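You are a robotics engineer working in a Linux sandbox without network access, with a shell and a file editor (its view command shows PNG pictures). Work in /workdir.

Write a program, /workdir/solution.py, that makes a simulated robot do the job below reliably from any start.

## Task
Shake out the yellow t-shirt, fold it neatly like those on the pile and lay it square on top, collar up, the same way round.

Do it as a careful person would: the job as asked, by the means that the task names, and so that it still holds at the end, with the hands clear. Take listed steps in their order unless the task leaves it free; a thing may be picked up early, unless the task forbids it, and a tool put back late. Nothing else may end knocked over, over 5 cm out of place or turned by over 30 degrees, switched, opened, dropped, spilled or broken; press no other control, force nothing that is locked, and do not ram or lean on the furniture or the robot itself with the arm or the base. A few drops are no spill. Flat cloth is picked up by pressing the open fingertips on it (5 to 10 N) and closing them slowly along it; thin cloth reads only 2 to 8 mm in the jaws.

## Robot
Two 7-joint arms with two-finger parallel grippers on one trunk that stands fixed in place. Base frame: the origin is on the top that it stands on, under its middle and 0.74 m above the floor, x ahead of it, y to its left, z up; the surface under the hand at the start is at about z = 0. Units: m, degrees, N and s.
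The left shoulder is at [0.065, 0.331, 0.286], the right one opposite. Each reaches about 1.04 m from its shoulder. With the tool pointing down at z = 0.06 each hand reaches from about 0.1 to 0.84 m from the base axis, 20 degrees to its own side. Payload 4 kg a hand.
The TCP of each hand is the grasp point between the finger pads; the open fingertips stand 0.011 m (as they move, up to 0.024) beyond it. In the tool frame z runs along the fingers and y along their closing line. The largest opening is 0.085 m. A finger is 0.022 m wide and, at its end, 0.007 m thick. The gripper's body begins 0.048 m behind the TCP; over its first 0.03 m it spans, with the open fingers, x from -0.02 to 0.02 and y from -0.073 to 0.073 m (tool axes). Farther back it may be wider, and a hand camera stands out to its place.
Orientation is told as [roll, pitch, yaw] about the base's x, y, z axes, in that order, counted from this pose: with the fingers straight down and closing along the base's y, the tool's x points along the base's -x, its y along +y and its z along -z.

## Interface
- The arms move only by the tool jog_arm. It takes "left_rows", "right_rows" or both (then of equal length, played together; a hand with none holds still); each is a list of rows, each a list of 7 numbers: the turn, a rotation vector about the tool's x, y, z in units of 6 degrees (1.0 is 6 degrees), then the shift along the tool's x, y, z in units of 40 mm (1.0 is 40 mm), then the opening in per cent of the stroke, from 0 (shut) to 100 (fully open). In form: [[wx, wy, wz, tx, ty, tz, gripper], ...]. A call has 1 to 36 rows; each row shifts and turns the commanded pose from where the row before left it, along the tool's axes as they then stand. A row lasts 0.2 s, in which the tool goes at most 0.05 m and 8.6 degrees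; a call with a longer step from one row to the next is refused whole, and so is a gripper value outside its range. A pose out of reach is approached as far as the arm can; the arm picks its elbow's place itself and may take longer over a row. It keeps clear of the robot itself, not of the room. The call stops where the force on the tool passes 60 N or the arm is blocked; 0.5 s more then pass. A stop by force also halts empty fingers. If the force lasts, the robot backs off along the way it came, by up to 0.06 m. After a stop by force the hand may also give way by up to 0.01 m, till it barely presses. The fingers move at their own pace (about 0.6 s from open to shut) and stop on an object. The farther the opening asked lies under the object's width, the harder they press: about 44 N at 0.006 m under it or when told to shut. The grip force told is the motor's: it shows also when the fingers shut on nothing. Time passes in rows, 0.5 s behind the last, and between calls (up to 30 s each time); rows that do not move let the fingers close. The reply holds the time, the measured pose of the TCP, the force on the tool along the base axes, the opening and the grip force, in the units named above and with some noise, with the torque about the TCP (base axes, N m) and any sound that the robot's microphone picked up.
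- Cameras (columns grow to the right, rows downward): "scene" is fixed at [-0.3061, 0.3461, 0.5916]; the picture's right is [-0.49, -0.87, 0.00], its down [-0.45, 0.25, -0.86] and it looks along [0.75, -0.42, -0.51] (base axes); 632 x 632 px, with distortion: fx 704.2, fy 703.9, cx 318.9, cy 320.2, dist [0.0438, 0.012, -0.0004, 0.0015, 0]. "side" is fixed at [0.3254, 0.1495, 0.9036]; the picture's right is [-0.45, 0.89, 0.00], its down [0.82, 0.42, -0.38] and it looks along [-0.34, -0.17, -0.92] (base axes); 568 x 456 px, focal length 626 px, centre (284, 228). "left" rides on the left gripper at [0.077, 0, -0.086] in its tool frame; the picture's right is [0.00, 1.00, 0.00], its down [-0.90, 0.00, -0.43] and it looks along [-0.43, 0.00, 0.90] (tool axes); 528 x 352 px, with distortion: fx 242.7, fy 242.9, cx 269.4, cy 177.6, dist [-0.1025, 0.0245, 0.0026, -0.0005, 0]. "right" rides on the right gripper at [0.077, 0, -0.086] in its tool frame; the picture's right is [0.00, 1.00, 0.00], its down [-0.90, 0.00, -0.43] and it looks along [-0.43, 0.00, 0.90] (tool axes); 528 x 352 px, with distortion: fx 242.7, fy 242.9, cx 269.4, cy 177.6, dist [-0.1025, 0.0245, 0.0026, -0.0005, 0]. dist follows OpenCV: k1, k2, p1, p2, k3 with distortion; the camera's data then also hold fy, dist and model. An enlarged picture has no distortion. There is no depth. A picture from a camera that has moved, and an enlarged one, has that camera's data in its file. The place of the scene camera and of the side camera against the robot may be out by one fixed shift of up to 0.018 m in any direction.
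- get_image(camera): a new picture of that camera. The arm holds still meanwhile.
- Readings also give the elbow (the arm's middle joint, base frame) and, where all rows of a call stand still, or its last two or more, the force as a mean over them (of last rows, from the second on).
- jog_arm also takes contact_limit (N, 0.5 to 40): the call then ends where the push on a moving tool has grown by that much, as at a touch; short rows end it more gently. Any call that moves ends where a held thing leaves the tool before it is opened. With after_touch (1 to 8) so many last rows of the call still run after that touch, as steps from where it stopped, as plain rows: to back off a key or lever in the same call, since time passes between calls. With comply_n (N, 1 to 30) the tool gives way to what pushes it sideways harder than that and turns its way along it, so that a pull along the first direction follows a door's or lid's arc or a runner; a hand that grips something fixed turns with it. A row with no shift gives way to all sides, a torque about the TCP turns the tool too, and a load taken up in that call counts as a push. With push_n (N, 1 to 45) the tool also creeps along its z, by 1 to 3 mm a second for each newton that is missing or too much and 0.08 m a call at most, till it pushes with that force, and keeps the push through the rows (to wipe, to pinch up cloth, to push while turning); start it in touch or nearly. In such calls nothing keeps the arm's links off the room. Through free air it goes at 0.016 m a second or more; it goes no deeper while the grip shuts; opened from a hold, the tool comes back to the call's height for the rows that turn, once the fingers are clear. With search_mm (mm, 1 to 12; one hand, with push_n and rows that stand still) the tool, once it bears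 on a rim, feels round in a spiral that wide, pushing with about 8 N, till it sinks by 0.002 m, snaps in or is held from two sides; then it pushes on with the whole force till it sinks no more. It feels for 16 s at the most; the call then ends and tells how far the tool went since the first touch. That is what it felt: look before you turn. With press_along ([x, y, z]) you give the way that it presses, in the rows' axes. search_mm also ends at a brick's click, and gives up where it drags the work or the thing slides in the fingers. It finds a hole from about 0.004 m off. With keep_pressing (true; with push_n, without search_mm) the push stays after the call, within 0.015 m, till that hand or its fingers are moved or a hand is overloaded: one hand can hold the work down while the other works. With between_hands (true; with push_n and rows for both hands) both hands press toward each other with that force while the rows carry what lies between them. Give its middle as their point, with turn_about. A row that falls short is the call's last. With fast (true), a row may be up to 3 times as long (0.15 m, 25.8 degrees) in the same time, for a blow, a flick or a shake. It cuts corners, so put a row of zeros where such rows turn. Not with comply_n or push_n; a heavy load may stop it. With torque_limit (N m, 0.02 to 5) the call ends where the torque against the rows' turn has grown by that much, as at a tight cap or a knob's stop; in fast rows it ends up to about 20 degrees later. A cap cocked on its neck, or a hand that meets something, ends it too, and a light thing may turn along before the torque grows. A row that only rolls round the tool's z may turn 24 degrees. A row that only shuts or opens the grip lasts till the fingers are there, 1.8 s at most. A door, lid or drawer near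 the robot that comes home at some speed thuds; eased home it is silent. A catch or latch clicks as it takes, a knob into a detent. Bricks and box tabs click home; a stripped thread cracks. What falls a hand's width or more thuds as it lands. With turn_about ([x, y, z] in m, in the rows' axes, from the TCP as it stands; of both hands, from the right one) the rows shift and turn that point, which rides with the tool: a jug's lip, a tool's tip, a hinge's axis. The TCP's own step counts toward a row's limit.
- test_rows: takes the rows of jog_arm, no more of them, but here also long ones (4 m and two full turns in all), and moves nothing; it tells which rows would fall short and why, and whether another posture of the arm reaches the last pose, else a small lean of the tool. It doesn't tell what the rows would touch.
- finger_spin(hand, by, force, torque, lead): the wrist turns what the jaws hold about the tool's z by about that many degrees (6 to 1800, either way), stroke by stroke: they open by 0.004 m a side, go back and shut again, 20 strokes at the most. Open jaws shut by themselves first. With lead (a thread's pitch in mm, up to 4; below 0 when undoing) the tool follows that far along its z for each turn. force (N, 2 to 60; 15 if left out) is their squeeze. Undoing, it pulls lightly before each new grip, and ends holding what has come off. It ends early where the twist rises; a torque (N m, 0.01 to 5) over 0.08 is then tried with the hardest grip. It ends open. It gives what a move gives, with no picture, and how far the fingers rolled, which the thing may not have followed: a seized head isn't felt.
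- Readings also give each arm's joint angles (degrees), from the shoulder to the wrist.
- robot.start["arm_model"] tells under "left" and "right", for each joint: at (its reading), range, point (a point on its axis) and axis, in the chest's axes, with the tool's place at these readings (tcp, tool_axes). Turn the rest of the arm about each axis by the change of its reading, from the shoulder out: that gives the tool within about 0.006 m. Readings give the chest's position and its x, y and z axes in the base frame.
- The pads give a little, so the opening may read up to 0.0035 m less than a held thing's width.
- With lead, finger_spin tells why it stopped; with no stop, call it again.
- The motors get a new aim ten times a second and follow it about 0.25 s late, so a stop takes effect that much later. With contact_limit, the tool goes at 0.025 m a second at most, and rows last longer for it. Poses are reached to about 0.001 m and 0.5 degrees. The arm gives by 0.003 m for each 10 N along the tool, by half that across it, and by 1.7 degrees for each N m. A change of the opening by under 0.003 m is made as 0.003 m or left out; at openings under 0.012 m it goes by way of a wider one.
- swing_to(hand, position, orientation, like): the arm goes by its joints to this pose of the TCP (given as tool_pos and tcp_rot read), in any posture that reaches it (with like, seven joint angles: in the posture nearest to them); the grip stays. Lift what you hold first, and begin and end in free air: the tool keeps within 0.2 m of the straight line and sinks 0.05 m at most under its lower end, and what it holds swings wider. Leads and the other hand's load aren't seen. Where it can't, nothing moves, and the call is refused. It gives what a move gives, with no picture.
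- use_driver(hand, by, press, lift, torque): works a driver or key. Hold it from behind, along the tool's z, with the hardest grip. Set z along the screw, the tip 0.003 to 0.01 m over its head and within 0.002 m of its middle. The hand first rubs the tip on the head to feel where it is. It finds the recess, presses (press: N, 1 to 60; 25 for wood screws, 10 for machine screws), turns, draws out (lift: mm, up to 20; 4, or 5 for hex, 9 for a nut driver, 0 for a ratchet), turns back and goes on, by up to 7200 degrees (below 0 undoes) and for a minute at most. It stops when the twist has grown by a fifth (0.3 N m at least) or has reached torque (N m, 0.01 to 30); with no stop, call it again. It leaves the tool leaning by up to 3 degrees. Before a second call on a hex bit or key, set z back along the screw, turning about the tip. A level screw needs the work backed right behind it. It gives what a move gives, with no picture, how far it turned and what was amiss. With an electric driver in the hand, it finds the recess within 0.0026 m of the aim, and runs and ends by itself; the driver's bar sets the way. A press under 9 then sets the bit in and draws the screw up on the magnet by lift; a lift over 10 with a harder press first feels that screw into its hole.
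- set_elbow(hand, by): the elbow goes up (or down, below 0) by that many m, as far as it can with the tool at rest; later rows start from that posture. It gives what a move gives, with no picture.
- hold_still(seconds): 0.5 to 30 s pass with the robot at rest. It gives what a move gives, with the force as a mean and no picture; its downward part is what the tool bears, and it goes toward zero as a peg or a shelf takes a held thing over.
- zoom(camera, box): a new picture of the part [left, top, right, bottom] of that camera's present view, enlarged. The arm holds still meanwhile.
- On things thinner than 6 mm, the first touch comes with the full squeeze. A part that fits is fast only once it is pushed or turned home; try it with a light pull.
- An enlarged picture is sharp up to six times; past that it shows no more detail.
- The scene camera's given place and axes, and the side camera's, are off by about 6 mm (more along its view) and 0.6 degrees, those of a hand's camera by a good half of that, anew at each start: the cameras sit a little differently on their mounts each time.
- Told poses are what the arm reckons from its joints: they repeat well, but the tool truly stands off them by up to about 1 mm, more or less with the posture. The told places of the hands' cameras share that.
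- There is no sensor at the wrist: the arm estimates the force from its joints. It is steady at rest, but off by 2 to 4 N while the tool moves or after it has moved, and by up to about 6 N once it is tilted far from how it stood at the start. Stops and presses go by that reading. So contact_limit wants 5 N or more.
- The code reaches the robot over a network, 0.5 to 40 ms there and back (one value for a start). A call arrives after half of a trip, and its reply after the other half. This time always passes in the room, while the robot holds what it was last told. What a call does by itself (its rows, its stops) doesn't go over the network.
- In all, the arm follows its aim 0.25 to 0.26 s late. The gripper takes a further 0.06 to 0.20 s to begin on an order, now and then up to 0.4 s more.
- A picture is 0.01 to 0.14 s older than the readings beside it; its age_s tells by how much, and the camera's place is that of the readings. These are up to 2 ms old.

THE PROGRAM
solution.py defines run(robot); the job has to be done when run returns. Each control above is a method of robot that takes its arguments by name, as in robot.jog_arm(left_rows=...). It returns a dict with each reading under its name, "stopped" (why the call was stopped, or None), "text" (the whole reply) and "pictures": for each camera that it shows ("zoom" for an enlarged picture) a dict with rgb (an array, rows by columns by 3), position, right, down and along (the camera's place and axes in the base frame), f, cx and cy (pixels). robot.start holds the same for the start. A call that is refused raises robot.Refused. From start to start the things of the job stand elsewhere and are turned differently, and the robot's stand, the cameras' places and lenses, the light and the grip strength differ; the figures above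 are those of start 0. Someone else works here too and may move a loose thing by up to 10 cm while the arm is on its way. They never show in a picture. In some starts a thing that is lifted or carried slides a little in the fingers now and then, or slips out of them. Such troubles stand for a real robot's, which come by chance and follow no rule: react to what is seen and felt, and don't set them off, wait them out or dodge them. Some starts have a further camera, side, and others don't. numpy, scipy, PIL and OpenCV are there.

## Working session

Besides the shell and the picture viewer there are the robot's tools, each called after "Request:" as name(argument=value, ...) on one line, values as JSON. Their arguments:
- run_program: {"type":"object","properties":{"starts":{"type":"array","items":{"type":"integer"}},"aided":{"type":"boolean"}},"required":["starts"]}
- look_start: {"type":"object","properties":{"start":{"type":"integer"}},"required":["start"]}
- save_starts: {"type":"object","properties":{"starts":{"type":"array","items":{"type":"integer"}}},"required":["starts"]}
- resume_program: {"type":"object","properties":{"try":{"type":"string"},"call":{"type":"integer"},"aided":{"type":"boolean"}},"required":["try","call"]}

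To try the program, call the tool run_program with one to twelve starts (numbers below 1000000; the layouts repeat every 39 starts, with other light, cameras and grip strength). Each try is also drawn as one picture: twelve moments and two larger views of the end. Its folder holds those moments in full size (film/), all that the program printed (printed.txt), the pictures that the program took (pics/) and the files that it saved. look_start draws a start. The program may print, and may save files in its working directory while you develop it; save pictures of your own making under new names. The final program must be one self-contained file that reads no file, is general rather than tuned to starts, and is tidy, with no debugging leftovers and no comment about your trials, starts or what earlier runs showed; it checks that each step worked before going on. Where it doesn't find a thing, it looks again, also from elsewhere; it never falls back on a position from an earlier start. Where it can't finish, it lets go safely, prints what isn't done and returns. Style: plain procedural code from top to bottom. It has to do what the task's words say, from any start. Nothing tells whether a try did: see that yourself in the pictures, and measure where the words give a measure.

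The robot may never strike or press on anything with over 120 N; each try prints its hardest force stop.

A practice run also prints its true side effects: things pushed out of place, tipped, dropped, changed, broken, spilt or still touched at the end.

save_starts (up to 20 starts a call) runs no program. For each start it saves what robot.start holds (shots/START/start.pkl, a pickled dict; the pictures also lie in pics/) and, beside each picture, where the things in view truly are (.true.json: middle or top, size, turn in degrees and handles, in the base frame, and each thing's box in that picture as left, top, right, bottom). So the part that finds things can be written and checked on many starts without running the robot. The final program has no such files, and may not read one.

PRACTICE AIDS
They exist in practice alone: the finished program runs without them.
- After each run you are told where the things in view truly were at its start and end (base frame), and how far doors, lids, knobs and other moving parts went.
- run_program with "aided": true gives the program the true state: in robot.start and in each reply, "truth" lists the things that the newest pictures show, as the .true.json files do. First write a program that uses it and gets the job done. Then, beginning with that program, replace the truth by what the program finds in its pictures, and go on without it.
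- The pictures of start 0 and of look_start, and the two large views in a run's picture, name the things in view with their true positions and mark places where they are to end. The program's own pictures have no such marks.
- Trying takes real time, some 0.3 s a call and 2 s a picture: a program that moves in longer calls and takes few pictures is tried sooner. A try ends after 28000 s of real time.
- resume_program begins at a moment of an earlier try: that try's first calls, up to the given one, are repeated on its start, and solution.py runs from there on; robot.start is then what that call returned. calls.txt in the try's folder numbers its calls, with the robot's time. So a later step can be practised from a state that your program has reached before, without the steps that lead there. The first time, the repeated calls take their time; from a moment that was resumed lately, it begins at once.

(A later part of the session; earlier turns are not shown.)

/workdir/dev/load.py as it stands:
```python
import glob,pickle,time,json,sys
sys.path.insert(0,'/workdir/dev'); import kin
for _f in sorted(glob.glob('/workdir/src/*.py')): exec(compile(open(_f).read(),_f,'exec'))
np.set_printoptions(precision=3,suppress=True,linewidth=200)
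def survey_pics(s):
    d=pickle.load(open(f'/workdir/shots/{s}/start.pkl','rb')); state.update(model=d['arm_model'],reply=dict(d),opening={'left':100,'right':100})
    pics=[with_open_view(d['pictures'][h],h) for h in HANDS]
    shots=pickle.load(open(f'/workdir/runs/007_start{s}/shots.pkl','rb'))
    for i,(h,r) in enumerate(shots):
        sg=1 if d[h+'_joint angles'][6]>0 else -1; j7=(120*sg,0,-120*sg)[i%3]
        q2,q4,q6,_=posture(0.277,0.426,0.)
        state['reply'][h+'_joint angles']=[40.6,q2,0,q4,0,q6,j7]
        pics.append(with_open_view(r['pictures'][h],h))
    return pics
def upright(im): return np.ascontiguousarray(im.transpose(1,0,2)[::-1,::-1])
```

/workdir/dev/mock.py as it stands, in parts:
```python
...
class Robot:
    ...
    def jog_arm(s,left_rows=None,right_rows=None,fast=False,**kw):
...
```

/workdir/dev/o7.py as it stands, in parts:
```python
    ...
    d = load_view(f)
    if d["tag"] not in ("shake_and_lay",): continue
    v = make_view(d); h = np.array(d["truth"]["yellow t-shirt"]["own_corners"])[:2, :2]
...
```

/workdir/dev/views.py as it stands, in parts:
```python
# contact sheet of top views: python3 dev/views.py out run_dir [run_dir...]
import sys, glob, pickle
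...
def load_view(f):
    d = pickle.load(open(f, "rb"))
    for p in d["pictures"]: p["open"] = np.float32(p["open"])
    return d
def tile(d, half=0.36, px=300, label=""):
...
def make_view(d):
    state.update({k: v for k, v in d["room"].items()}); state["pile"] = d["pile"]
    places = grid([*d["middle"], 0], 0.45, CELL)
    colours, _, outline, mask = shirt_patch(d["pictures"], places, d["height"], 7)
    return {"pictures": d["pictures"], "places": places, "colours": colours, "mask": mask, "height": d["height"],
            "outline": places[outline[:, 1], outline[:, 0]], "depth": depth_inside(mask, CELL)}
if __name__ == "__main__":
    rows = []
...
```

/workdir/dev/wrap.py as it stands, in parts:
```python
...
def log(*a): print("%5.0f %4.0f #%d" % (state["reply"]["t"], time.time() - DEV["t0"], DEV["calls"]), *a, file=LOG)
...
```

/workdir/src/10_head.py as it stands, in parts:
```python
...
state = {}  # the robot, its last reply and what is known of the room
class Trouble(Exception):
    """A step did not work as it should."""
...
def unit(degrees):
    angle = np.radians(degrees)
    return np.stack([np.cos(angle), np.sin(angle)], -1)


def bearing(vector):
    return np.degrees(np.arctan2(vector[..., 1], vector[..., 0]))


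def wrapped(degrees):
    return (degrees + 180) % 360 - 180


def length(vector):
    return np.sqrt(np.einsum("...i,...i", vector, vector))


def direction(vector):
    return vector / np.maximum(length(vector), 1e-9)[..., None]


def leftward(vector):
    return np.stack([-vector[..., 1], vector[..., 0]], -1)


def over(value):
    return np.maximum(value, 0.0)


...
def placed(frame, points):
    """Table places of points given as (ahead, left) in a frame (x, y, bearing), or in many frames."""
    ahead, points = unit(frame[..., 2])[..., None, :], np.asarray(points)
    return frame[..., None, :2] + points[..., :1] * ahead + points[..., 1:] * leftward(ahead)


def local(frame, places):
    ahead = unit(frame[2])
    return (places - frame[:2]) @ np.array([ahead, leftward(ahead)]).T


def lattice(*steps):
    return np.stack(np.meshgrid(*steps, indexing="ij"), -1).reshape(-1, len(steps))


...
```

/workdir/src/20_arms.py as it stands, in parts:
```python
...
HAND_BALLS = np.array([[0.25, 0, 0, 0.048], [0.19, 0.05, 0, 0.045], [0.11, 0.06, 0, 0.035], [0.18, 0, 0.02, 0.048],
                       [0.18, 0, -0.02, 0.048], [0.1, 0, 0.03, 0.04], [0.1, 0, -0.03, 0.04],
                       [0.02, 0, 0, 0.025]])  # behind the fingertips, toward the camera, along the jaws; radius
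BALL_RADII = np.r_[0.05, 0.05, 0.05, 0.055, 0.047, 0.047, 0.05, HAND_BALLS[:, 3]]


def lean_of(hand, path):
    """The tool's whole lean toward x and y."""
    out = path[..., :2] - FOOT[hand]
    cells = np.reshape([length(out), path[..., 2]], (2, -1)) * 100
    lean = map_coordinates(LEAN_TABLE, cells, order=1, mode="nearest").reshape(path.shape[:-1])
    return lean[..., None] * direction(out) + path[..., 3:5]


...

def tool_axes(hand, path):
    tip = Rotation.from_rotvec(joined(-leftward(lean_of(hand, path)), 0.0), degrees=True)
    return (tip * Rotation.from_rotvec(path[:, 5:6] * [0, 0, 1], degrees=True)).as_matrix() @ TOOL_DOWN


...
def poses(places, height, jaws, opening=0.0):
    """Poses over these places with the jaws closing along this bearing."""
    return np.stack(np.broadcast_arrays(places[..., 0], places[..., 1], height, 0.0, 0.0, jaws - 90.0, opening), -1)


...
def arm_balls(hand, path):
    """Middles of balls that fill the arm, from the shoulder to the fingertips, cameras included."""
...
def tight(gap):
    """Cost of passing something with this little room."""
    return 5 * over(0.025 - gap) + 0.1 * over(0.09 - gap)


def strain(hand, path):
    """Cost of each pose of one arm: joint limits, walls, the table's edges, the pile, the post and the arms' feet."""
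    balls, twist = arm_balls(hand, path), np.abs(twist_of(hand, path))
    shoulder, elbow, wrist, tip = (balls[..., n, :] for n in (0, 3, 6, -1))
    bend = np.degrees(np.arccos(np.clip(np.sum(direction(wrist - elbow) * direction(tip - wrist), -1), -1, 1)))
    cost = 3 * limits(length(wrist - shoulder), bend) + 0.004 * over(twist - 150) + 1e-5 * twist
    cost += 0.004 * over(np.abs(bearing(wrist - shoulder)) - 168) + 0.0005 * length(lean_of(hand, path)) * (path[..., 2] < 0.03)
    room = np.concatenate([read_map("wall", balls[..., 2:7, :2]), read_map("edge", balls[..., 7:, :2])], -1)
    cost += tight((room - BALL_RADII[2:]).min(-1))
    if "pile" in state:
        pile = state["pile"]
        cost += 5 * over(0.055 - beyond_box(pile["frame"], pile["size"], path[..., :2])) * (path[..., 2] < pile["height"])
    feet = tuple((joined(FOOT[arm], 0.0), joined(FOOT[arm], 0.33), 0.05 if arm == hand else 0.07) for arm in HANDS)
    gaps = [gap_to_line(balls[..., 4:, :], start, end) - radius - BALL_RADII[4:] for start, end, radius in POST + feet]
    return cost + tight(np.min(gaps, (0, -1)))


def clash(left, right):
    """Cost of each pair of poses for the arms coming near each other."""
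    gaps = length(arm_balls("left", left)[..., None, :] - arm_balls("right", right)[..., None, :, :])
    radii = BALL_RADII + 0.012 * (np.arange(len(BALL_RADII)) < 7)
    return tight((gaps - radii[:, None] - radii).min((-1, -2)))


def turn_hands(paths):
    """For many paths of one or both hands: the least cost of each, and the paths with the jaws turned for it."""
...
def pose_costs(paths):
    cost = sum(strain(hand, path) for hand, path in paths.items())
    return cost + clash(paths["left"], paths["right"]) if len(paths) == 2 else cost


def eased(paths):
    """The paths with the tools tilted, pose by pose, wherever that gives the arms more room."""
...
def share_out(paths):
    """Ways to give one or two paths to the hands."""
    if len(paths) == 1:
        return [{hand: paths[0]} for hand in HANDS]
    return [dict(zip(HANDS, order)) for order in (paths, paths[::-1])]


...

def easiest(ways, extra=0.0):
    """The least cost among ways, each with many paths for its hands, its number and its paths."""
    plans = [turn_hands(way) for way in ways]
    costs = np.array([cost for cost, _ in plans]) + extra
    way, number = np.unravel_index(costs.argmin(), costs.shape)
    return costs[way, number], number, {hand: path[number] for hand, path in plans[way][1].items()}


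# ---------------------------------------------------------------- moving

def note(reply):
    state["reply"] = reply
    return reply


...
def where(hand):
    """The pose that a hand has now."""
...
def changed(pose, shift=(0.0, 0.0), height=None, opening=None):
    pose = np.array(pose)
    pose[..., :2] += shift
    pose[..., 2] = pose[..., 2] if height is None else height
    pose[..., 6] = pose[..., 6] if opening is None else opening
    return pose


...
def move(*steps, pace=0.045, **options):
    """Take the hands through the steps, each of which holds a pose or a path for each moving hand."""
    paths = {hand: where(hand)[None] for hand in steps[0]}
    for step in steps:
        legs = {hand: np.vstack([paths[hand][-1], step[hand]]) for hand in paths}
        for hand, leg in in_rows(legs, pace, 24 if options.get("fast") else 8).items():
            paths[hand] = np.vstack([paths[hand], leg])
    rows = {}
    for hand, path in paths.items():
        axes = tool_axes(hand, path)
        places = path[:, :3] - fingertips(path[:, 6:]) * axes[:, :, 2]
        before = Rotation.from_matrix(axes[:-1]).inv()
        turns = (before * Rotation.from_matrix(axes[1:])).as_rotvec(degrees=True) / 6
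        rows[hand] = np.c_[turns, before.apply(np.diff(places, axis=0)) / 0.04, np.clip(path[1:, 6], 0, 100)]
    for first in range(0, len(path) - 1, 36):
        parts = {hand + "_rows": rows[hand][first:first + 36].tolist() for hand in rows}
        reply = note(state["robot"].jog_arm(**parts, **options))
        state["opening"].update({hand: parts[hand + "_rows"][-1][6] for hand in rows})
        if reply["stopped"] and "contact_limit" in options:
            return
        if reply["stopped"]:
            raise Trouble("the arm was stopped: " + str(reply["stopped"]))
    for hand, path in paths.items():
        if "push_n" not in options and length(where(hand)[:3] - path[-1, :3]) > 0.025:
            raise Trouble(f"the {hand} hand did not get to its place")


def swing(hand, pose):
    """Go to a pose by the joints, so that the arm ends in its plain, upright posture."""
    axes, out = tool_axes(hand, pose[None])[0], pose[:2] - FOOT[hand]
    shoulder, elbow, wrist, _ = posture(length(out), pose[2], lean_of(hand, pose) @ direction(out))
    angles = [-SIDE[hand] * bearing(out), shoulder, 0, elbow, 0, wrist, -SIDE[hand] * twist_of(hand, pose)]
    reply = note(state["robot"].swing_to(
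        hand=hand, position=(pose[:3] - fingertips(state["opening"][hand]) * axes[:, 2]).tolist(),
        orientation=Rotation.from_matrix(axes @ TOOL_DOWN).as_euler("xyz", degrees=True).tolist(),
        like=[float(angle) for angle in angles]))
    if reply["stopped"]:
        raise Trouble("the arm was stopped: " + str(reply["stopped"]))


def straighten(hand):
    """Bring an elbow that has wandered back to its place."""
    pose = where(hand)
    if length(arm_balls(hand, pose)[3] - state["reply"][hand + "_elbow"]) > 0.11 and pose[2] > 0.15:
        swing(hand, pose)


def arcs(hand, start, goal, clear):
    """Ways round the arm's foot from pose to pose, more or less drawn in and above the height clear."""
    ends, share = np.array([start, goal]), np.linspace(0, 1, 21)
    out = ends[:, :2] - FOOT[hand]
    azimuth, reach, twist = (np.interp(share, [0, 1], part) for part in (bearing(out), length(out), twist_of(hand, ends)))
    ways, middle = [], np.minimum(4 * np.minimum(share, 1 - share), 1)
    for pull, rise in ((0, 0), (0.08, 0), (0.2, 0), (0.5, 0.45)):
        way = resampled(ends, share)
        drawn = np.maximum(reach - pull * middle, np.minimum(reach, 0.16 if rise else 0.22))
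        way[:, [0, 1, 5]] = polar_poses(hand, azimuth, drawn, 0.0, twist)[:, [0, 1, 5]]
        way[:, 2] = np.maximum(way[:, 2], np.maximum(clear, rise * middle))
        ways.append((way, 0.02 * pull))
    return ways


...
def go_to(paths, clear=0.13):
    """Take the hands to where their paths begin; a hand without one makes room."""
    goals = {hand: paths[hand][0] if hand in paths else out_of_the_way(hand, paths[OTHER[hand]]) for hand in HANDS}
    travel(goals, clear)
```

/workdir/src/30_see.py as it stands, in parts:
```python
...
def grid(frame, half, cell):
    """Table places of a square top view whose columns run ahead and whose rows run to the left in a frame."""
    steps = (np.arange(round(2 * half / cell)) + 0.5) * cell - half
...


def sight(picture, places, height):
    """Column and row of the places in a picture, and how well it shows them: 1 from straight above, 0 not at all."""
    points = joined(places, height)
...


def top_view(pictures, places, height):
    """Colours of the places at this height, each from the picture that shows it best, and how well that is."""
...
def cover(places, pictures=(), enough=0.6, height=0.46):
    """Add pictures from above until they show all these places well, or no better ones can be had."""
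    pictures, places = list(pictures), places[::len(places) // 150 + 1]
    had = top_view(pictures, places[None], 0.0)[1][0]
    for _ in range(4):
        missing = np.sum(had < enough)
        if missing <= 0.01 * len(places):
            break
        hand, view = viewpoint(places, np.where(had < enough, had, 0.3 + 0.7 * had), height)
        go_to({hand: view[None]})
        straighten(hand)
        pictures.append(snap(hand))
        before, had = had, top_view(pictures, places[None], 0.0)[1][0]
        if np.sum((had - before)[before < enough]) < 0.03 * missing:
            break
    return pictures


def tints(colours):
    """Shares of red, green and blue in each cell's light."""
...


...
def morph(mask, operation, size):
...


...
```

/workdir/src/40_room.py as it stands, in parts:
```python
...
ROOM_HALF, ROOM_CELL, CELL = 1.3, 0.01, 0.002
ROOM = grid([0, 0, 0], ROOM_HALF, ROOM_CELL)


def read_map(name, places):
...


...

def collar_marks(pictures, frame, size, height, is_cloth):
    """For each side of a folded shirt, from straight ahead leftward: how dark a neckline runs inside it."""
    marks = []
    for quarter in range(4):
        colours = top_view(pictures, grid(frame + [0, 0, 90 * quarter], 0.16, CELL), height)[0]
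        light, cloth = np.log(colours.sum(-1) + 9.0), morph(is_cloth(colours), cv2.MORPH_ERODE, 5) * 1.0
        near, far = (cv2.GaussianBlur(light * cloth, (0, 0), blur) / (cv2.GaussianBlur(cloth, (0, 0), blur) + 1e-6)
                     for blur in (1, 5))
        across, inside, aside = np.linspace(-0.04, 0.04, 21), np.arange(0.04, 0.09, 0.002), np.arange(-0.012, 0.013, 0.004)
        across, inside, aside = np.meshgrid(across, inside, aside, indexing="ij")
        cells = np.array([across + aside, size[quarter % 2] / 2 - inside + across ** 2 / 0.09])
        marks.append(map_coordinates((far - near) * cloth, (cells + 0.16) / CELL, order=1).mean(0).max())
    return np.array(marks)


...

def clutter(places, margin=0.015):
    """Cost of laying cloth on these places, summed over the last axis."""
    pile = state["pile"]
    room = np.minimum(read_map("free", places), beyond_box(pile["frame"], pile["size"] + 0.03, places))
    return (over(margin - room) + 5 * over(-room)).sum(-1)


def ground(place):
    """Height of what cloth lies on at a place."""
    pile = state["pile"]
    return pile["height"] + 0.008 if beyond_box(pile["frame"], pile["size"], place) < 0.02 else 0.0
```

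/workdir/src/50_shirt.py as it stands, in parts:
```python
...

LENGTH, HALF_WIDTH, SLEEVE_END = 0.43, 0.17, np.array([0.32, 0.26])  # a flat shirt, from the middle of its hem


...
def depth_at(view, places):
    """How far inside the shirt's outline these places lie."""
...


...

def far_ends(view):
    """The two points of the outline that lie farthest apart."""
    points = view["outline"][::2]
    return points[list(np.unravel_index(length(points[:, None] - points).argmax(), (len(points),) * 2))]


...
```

```bash
cd /workdir && python3 - <<'EOF'
p='src/20_arms.py'; s=open(p).read()
s=s.replace('''BALL_RADII = np.r_[0.05, 0.05, 0.05, 0.055, 0.047, 0.047, 0.05, HAND_BALLS[:, 3]]
''','''BALL_RADII = np.r_[0.05, 0.05, 0.05, 0.055, 0.047, 0.047, 0.05, HAND_BALLS[:, 3]]
WANDER = np.r_[0.01, 0.015, 0.025, 0.035, 0.025, 0.015, 0.01, np.zeros(8)]  # more room, as the arm picks its elbow's place
''')
s=s.replace('''    cost += 0.004 * over(np.abs(bearing(wrist - shoulder)) - 168) + 0.0005 * length(lean_of(hand, path)) * (path[..., 2] < 0.03)
    room = np.concatenate([read_map("wall", balls[..., 2:7, :2]), read_map("edge", balls[..., 7:, :2])], -1)
    cost += tight((room - BALL_RADII[2:]).min(-1))
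''','''    cost += 0.004 * over(np.abs(bearing(wrist - shoulder)) - 168)
    cost += (0.0005 * length(lean_of(hand, path)) + 0.003 * over(np.abs(jaw_slope(hand, path)) - 3)) * (path[..., 2] < 0.005)
    room = np.concatenate([read_map("wall", balls[..., 2:7, :2]), read_map("edge", balls[..., 7:, :2])], -1)
    cost += tight((room - (BALL_RADII + WANDER)[2:]).min(-1))
''')
s=s.replace('''def tool_axes(hand, path):''','''def jaw_slope(hand, path):
    """The tool's lean along the line on which its jaws close."""
    return np.sum(lean_of(hand, path) * unit(path[..., 5] + 90), -1)


def tool_axes(hand, path):''')
s=s.replace("radii = BALL_RADII + 0.012 * (np.arange(len(BALL_RADII)) < 7)","radii = BALL_RADII + WANDER")
old=s[s.index("def easiest"):s.index("# ---------------------------------------------------------------- moving")]
s=s.replace(old,'''def easiest(ways, extra=0.0):
    """The least cost among ways, each with many paths for its hands, its number and its paths."""
    plans = []
    for way in ways:
        costs, paths = turn_hands(way)
        costs, extras = np.broadcast_arrays(costs, extra)
        number = np.argmin(costs + extras)
        paths = eased({hand: path[number] for hand, path in paths.items()})
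        plans.append((pose_costs(paths).sum() + extras[number], number, paths))
    return min(plans, key=lambda plan: plan[0])


''')
old=s[s.index("    for first in range(0, len(path) - 1, 36):"):s.index("def swing")]
s=s.replace(old,'''    count = len(path) - 1
    for part in np.array_split(np.arange(count), 1 if options else (count + 17) // 18):
        reply = note(state["robot"].jog_arm(**{hand + "_rows": rows[hand][part].tolist() for hand in rows}, **options))
        state["opening"].update({hand: rows[hand][part[-1], 6] for hand in rows})
        if reply["stopped"] and "contact_limit" in options:
            return
        if reply["stopped"]:
            raise Trouble("the arm was stopped: " + str(reply["stopped"]))
        for hand, path in paths.items():
            if not options and length(where(hand)[:3] - path[part[-1] + 1, :3]) > 0.03:
                raise Trouble(f"the {hand} hand did not get to its place")
            if length(arm_balls(hand, where(hand))[3] - state["reply"][hand + "_elbow"]) > 0.09 and where(hand)[2] > 0.01:
                note(state["robot"].set_elbow(hand=hand, by=0.15))


''')
old=s[s.index("def straighten"):s.index("def arcs")]
s=s.replace(old,'')
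open(p,'w').write(s)

p='src/30_see.py'; s=open(p).read()
s=s.replace("        straighten(hand)\n","")
open(p,'w').write(s)

p='src/40_room.py'; s=open(p).read()
s=s.replace('''def collar_marks(pictures, frame, size, height, is_cloth):
    """For each side of a folded shirt, from straight ahead leftward: how dark a neckline runs inside it."""
    marks = []
    for quarter in range(4):
        colours = top_view(pictures, grid(frame + [0, 0, 90 * quarter], 0.16, CELL), height)[0]
        light, cloth = np.log(colours.sum(-1) + 9.0), morph(is_cloth(colours), cv2.MORPH_ERODE, 5) * 1.0
        near, far = (cv2.GaussianBlur(light * cloth, (0, 0), blur) / (cv2.GaussianBlur(cloth, (0, 0), blur) + 1e-6)
                     for blur in (1, 5))
''','''def creases(colours, is_cloth):
    """How much darker each cell of the cloth is than the cloth around it."""
    light, cloth = np.log(colours.sum(-1) + 9.0), morph(is_cloth(colours), cv2.MORPH_ERODE, 5) * 1.0
    near, far = (cv2.GaussianBlur(light * cloth, (0, 0), blur) / (cv2.GaussianBlur(cloth, (0, 0), blur) + 1e-6) for blur in (1, 5))
    return (far - near) * cloth


def collar_marks(pictures, frame, size, height, is_cloth):
    """For each side of a folded shirt, from straight ahead leftward: how dark a neckline runs inside it."""
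    marks = []
    for quarter in range(4):
        dark = creases(top_view(pictures, grid(frame + [0, 0, 90 * quarter], 0.16, CELL), height)[0], is_cloth)
''')
s=s.replace("map_coordinates((far - near) * cloth, ","map_coordinates(dark, ")
s=s.replace('''def clutter(places''','''def feel_pile():
    """Touch the top of the pile to learn its height."""
    pile = state["pile"]
    above = poses(pile["frame"][:2], pile["height"] + 0.035, np.arange(0.0, 180.0, 15.0)[:, None])
    (hand, (pose,)), = easiest(share_out([above]))[2].items()
    go_to({hand: changed(pose, height=pose[2] + 0.08)[None]})
    move({hand: pose})
    move({hand: changed(pose, height=pile["height"] - 0.03)}, contact_limit=6)
    if state["reply"]["stopped"]:
        pile["height"] = where(hand)[2] - RIM
    move({hand: changed(pose, height=pose[2] + 0.08)})


def clutter(places''')
s=s.replace('''ROOM = grid([0, 0, 0], ROOM_HALF, ROOM_CELL)
''','''ROOM = grid([0, 0, 0], ROOM_HALF, ROOM_CELL)
RIM = 0.005  # the outline of a folded shirt lies this far under its top
''')
s=s.replace('''return pile["height"] + 0.008 if''','''return pile["height"] + RIM + 0.003 if''')
open(p,'w').write(s)

p='src/50_shirt.py'; s=open(p).read()
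s=s.replace('''LENGTH, HALF_WIDTH, SLEEVE_END = 0.43, 0.17, np.array([0.32, 0.26])  # a flat shirt, from the middle of its hem
''','''LENGTH, HALF_WIDTH, ARMPIT, SLEEVE_END = 0.475, 0.17, 0.27, np.array([0.365, 0.265])  # a flat shirt, from its hem's middle
HALF_BODY = np.vstack([np.linspace([0, 0.02], [0, 0.14], 5), np.linspace([0.03, HALF_WIDTH], [0.39, HALF_WIDTH], 13),
                       np.linspace([0.43, 0.15], [0.466, 0.07], 5), [[0.465, 0.015]]])
BODY = np.vstack([HALF_BODY, HALF_BODY * [1, -1]])  # points round it, without the sleeves
''')
s=s[:s.index("def far_ends")]+'''def cloth_share(view, place):
    """How much of the table round a place the shirt covers: a quarter at a square corner, a half at an edge."""
    return view["mask"][length(view["places"] - place) < 0.05].mean()


def shows_front(view):
    """Whether the print on the chest is in sight."""
    red, green, blue = tints(view["colours"])
    return np.sum((view["depth"] > 0.008) & (green > red) & (green > blue + 0.08)) * CELL ** 2 > 0.0004


def far_ends(view):
    """The two points of the outline that lie farthest apart."""
    points = view["outline"][::2]
    return points[list(np.unravel_index(length(points[:, None] - points).argmax(), (len(points),) * 2))]


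def tip_grip(view, tip):
    """Where to pinch a tip of the shirt, deeper after each miss, and the bearing of the jaws across it."""
    near = view["places"][view["mask"] & (length(view["places"] - tip) < 0.045)]
    inward = direction(near.mean(0) - tip)
    return tip + (0.022 + 0.012 * (state["misses"] % 4)) * inward, bearing(inward) + 90


def edges(view):
    """Pairs of neighbouring corners, each with the frame between them that looks into the shirt."""
    outline = view["outline"]
    for ends in sorted({tuple((outline @ unit(turn + np.array([-45, 45])).T).argmax(0)) for turn in range(0, 360, 10)}):
        corners = outline[list(ends)]
        frame = np.r_[corners.mean(0), bearing(corners[1] - corners[0]) + 90]
        if local(frame, outline)[:, 0].min() > -0.09:
            yield corners, frame


def stitch_mark(view, frame, width):
    """How clearly a line of stitches runs just inside an edge."""
    places = placed(frame, lattice(np.arange(-20, 60) / 1000, np.linspace(-0.42, 0.42, 160) * width)).reshape(80, 160, 2)
    light = np.log(top_view(view["pictures"], places, view["height"])[0].sum(-1) + 9.0)
    light = cv2.GaussianBlur(light, (0, 0), sigmaX=6, sigmaY=1.2)
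    ridge = np.minimum(light[:-12], light[12:]) - light[6:-6]
    return np.median((ridge * (np.abs(depth_at(view, places[6:-6]) - 0.019) < 0.009)).max(0))


def find_hem(view, held):
    """Corners and frame of the straight, stitched edge that is as long as a hem, or None; held is where it was laid."""
    best, hem = 0.015, None
    for corners, frame in edges(view):
        width, bow = length(corners[1] - corners[0]), np.abs(depth_at(view, np.linspace(*corners, 20))).max()
        mark = min(stitch_mark(view, frame, width), 0.08) + 0.02 * (held is not None and length(frame[:2] - held) < 0.07)
        mark -= abs(width - 2 * HALF_WIDTH + 0.005) + over(bow - 0.01)
        mark -= 0.3 * over(max(cloth_share(view, corner) for corner in corners) - 0.33)
        if mark > best:
            best, hem = mark, (corners, frame)
    return hem


def fresh_edge(view):
    """The ends of the longest edge but the one by which the shirt was last held."""
    def worth(edge):
        corners, frame = edge
        turn = wrapped(frame[2] - state["laid"][2])
        stale = abs(turn) < 25 and abs(local(state["laid"], frame[:2])[0]) < 0.1
        return length(corners[1] - corners[0]) - 0.3 * stale - 0.3 * sum(cloth_share(view, corner) for corner in corners)

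    return max(edges(view), key=worth)[0]


def fit_shape(view, frame, limits):
    """The frame near this one in which the body, folded back to the limits, best fits the outline; and the worst misfit."""
    shape = np.clip(BODY, *limits)
    sleeve = (shape[:, 0] > ARMPIT) & (np.abs(shape[:, 1]) == HALF_WIDTH)
    for step in (0.02, 0.006, 0.002, 0.0007):
        frames = frame + lattice(*[np.arange(-5, 6)] * 3) * [step, step, 200 * step]
        depth = depth_at(view, placed(frames, shape))
        misfit = np.where(sleeve, over(-depth), np.abs(depth))
        best = np.sum(misfit ** 2, -1).argmin()
        frame = frames[best]
    return frame, misfit[best].max()


'''
open(p,'w').write(s)
EOF
cat > dev/o8.py <<'EOF'
exec(open("dev/views.py").read().split("if __name__")[0])
import re
tiles=[]
FLAT=np.array([[0,-1.],[1,1]])
for f in sorted(glob.glob(sys.argv[1])):
    d = load_view(f)
    if d["tag"] not in ("shake_and_lay",): continue
    v = make_view(d); 
    L=[l for l in open(f.rsplit("/",1)[0]+"/log.txt") if " release l" in l and " r[" in l and int(l.split("#")[1].split()[0])<d["call"]][-1]
    P=np.array([[float(x) for x in m.split()[:2]] for m in re.findall(r"[lr]\[([^\]]*)\] F",L)]); m=P.mean(0); n=leftward(direction(P[0]-P[1])); n*=np.sign((d["middle"]-m)@n)
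    state["laid"]=np.r_[m,bearing(n)]
    hem=find_hem(v,m if length(P[0]-P[1])<0.34 else None); e=fresh_edge(v); txt=""
    if hem is not None:
        fr,off=fit_shape(v,hem[1],FLAT); txt="off %.0f"%(off*1000)
    img=tile(d,px=240,label="%s %s %s"%(f.split("start")[1][:-4].replace("view",""),txt,"F" if shows_front(v) else ""))
    pix=lambda p:np.int32((local(np.r_[d["middle"],-90],p)*[1,-1]+0.36)/0.72*240)
    cv2.polylines(img,[pix(e)],False,(255,0,255),1)
    if hem is not None:
        cv2.polylines(img,[pix(hem[0])],False,(0,255,0),2)
        if off<0.03:
            for q in pix(placed(fr,BODY)): cv2.circle(img,tuple(int(x) for x in q),1,(255,255,255),-1)
    tiles.append(img)
while len(tiles)%8: tiles.append(tiles[0]*0)
cv2.imwrite("v/a.png",np.vstack([np.hstack(tiles[i:i+8]) for i in range(0,len(tiles),8)])[...,::-1])
EOF
python3 dev/o8.py "runs/011_start*/view*.pkl"
```

```text
(no output)
```

View /workdir/v/a.png

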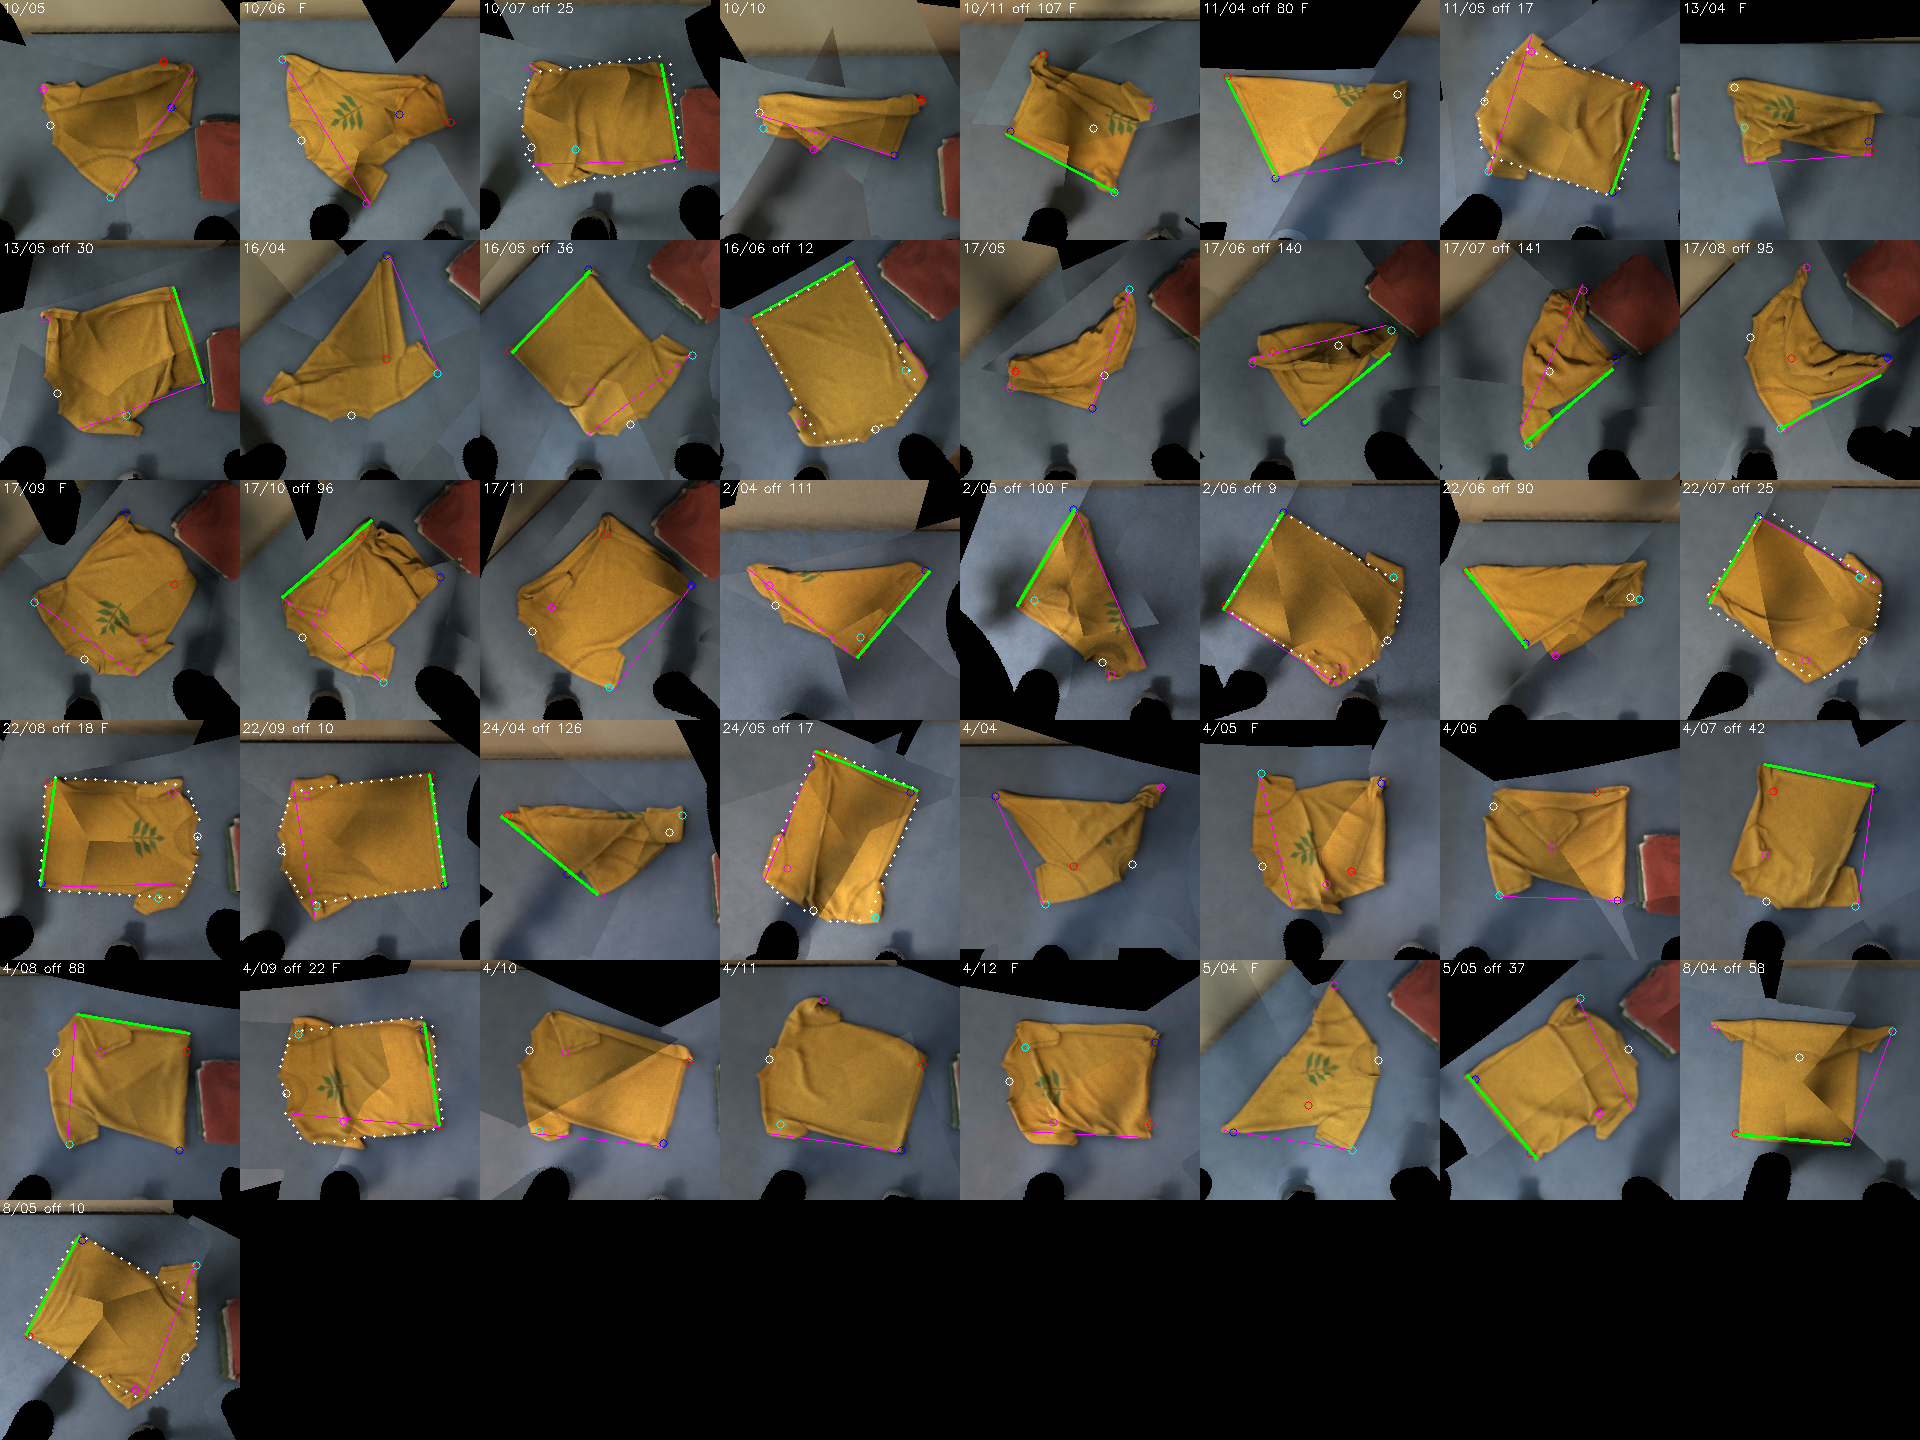

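```bash
cd /workdir; ls; ls src dev runs | head -100; wc -l src/*.py; cat src/00*.py src/10*.py 2>/dev/null
```

```text
dev
pics
runs
shots
solution.py
src
start0
v
dev:
b1.py
base.py
e1.py
e2.py
e3.py
e4.py
e5.py
e6.py
geo.py
kin.py
load.py
mock.py
mont.py
o1.py
o2.py
o3.py
o4.py
o5.py
o6.py
o7.py
o8.py
sheet.py
sol_survey.py
t1.py
t2.py
t3.py
t4.py
views.py
wrap.py

runs:
002_start1
004_start2
005_start11
005_start19
005_start2
006_start10
006_start11
006_start13
006_start19
006_start2
006_start26
006_start31
006_start8
007_start0
007_start11
007_start12
007_start16
007_start18
007_start23
007_start27
007_start28
007_start3
007_start30
007_start5
007_start9
008_start0
009_start3
010_start2
011_start10
011_start11
011_start13
011_start16
011_start17
011_start2
011_start22
011_start24
011_start4
011_start5
011_start7
011_start8
012_start0
012_start12
012_start17
012_start19
012_start22
012_start23
012_start27
012_start3
012_start30
012_start4
012_start8
012_start9

src:
10_head.py
20_arms.py
30_see.py
40_room.py
50_shirt.py
60_handle.py
70_fold.py
   96 src/10_head.py
  326 src/20_arms.py
  150 src/30_see.py
  165 src/40_room.py
  133 src/50_shirt.py
  217 src/60_handle.py
  128 src/70_fold.py
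 1215 total
"""Shake out the yellow t-shirt, fold it like those on the pile and lay it on top.

The shirt is hung up by its far ends and laid down again until its hem shows. Held by the hem it is
shaken and laid on its front. Then both sides and the lower half are folded onto its back, and the
parcel is turned over as it is carried onto the pile. Every step starts from a new look.

A pose is seven numbers: the place of the fingertips (x, y, z), a tilt toward x and y on top of the
lean that the arm needs there, the yaw (degrees) and the opening (per cent). A path is an array of
poses. A cost tells in metres how far a path or a place falls short of the room that it needs.
"""
from itertools import product

import cv2
import numpy as np
from scipy.ndimage import map_coordinates
from scipy.spatial.transform import Rotation

HANDS = ("left", "right")
SIDE = {"left": 1, "right": -1}
OTHER = {"left": "right", "right": "left"}
FOOT = {"left": np.array([0.06, 0.33]), "right": np.array([0.06, -0.33])}
SHOULDER_Z, UPPER_ARM, FOREARM, HAND_LENGTH = 0.286, 0.421, 0.314, 0.334
STROKE = 0.085
TOOL_DOWN = np.diag([-1.0, 1.0, -1.0])
POST = (([-0.03, 0, 0.0], [-0.03, 0, 0.08], 0.052), ([0.03, 0, 0.1], [-0.12, 0, 0.1], 0.04),
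        ([-0.035, 0, 0.1], [-0.15, 0, 0.85], 0.025))  # the trunk's post: ends and radius of its parts

state = {}  # the robot, its last reply and what is known of the room


class Trouble(Exception):
    """A step did not work as it should."""


# ---------------------------------------------------------------- geometry

def unit(degrees):
    angle = np.radians(degrees)
    return np.stack([np.cos(angle), np.sin(angle)], -1)


def bearing(vector):
    return np.degrees(np.arctan2(vector[..., 1], vector[..., 0]))


def wrapped(degrees):
    return (degrees + 180) % 360 - 180


def length(vector):
    return np.sqrt(np.einsum("...i,...i", vector, vector))


def direction(vector):
    return vector / np.maximum(length(vector), 1e-9)[..., None]


def leftward(vector):
    return np.stack([-vector[..., 1], vector[..., 0]], -1)


def over(value):
    return np.maximum(value, 0.0)


def joined(plane, height):
    return np.concatenate([plane, np.broadcast_to(height, plane.shape[:-1])[..., None]], -1)


def gap_to_line(point, start, end):
    """Distance from a point to the stretch between start and end."""
    line = np.subtract(end, start)
    share = np.clip(np.sum((point - start) * line, -1) / np.maximum(np.sum(line * line, -1), 1e-9), 0, 1)
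    return length(start + share[..., None] * line - point)


def placed(frame, points):
    """Table places of points given as (ahead, left) in a frame (x, y, bearing), or in many frames."""
    ahead, points = unit(frame[..., 2])[..., None, :], np.asarray(points)
    return frame[..., None, :2] + points[..., :1] * ahead + points[..., 1:] * leftward(ahead)


def local(frame, places):
    ahead = unit(frame[2])
    return (places - frame[:2]) @ np.array([ahead, leftward(ahead)]).T


def lattice(*steps):
    return np.stack(np.meshgrid(*steps, indexing="ij"), -1).reshape(-1, len(steps))


def resampled(path, at):
    """A path's poses at these, also fractional, places in it."""
    return np.stack([np.interp(at, np.arange(len(path)), column) for column in path.T], -1)
```

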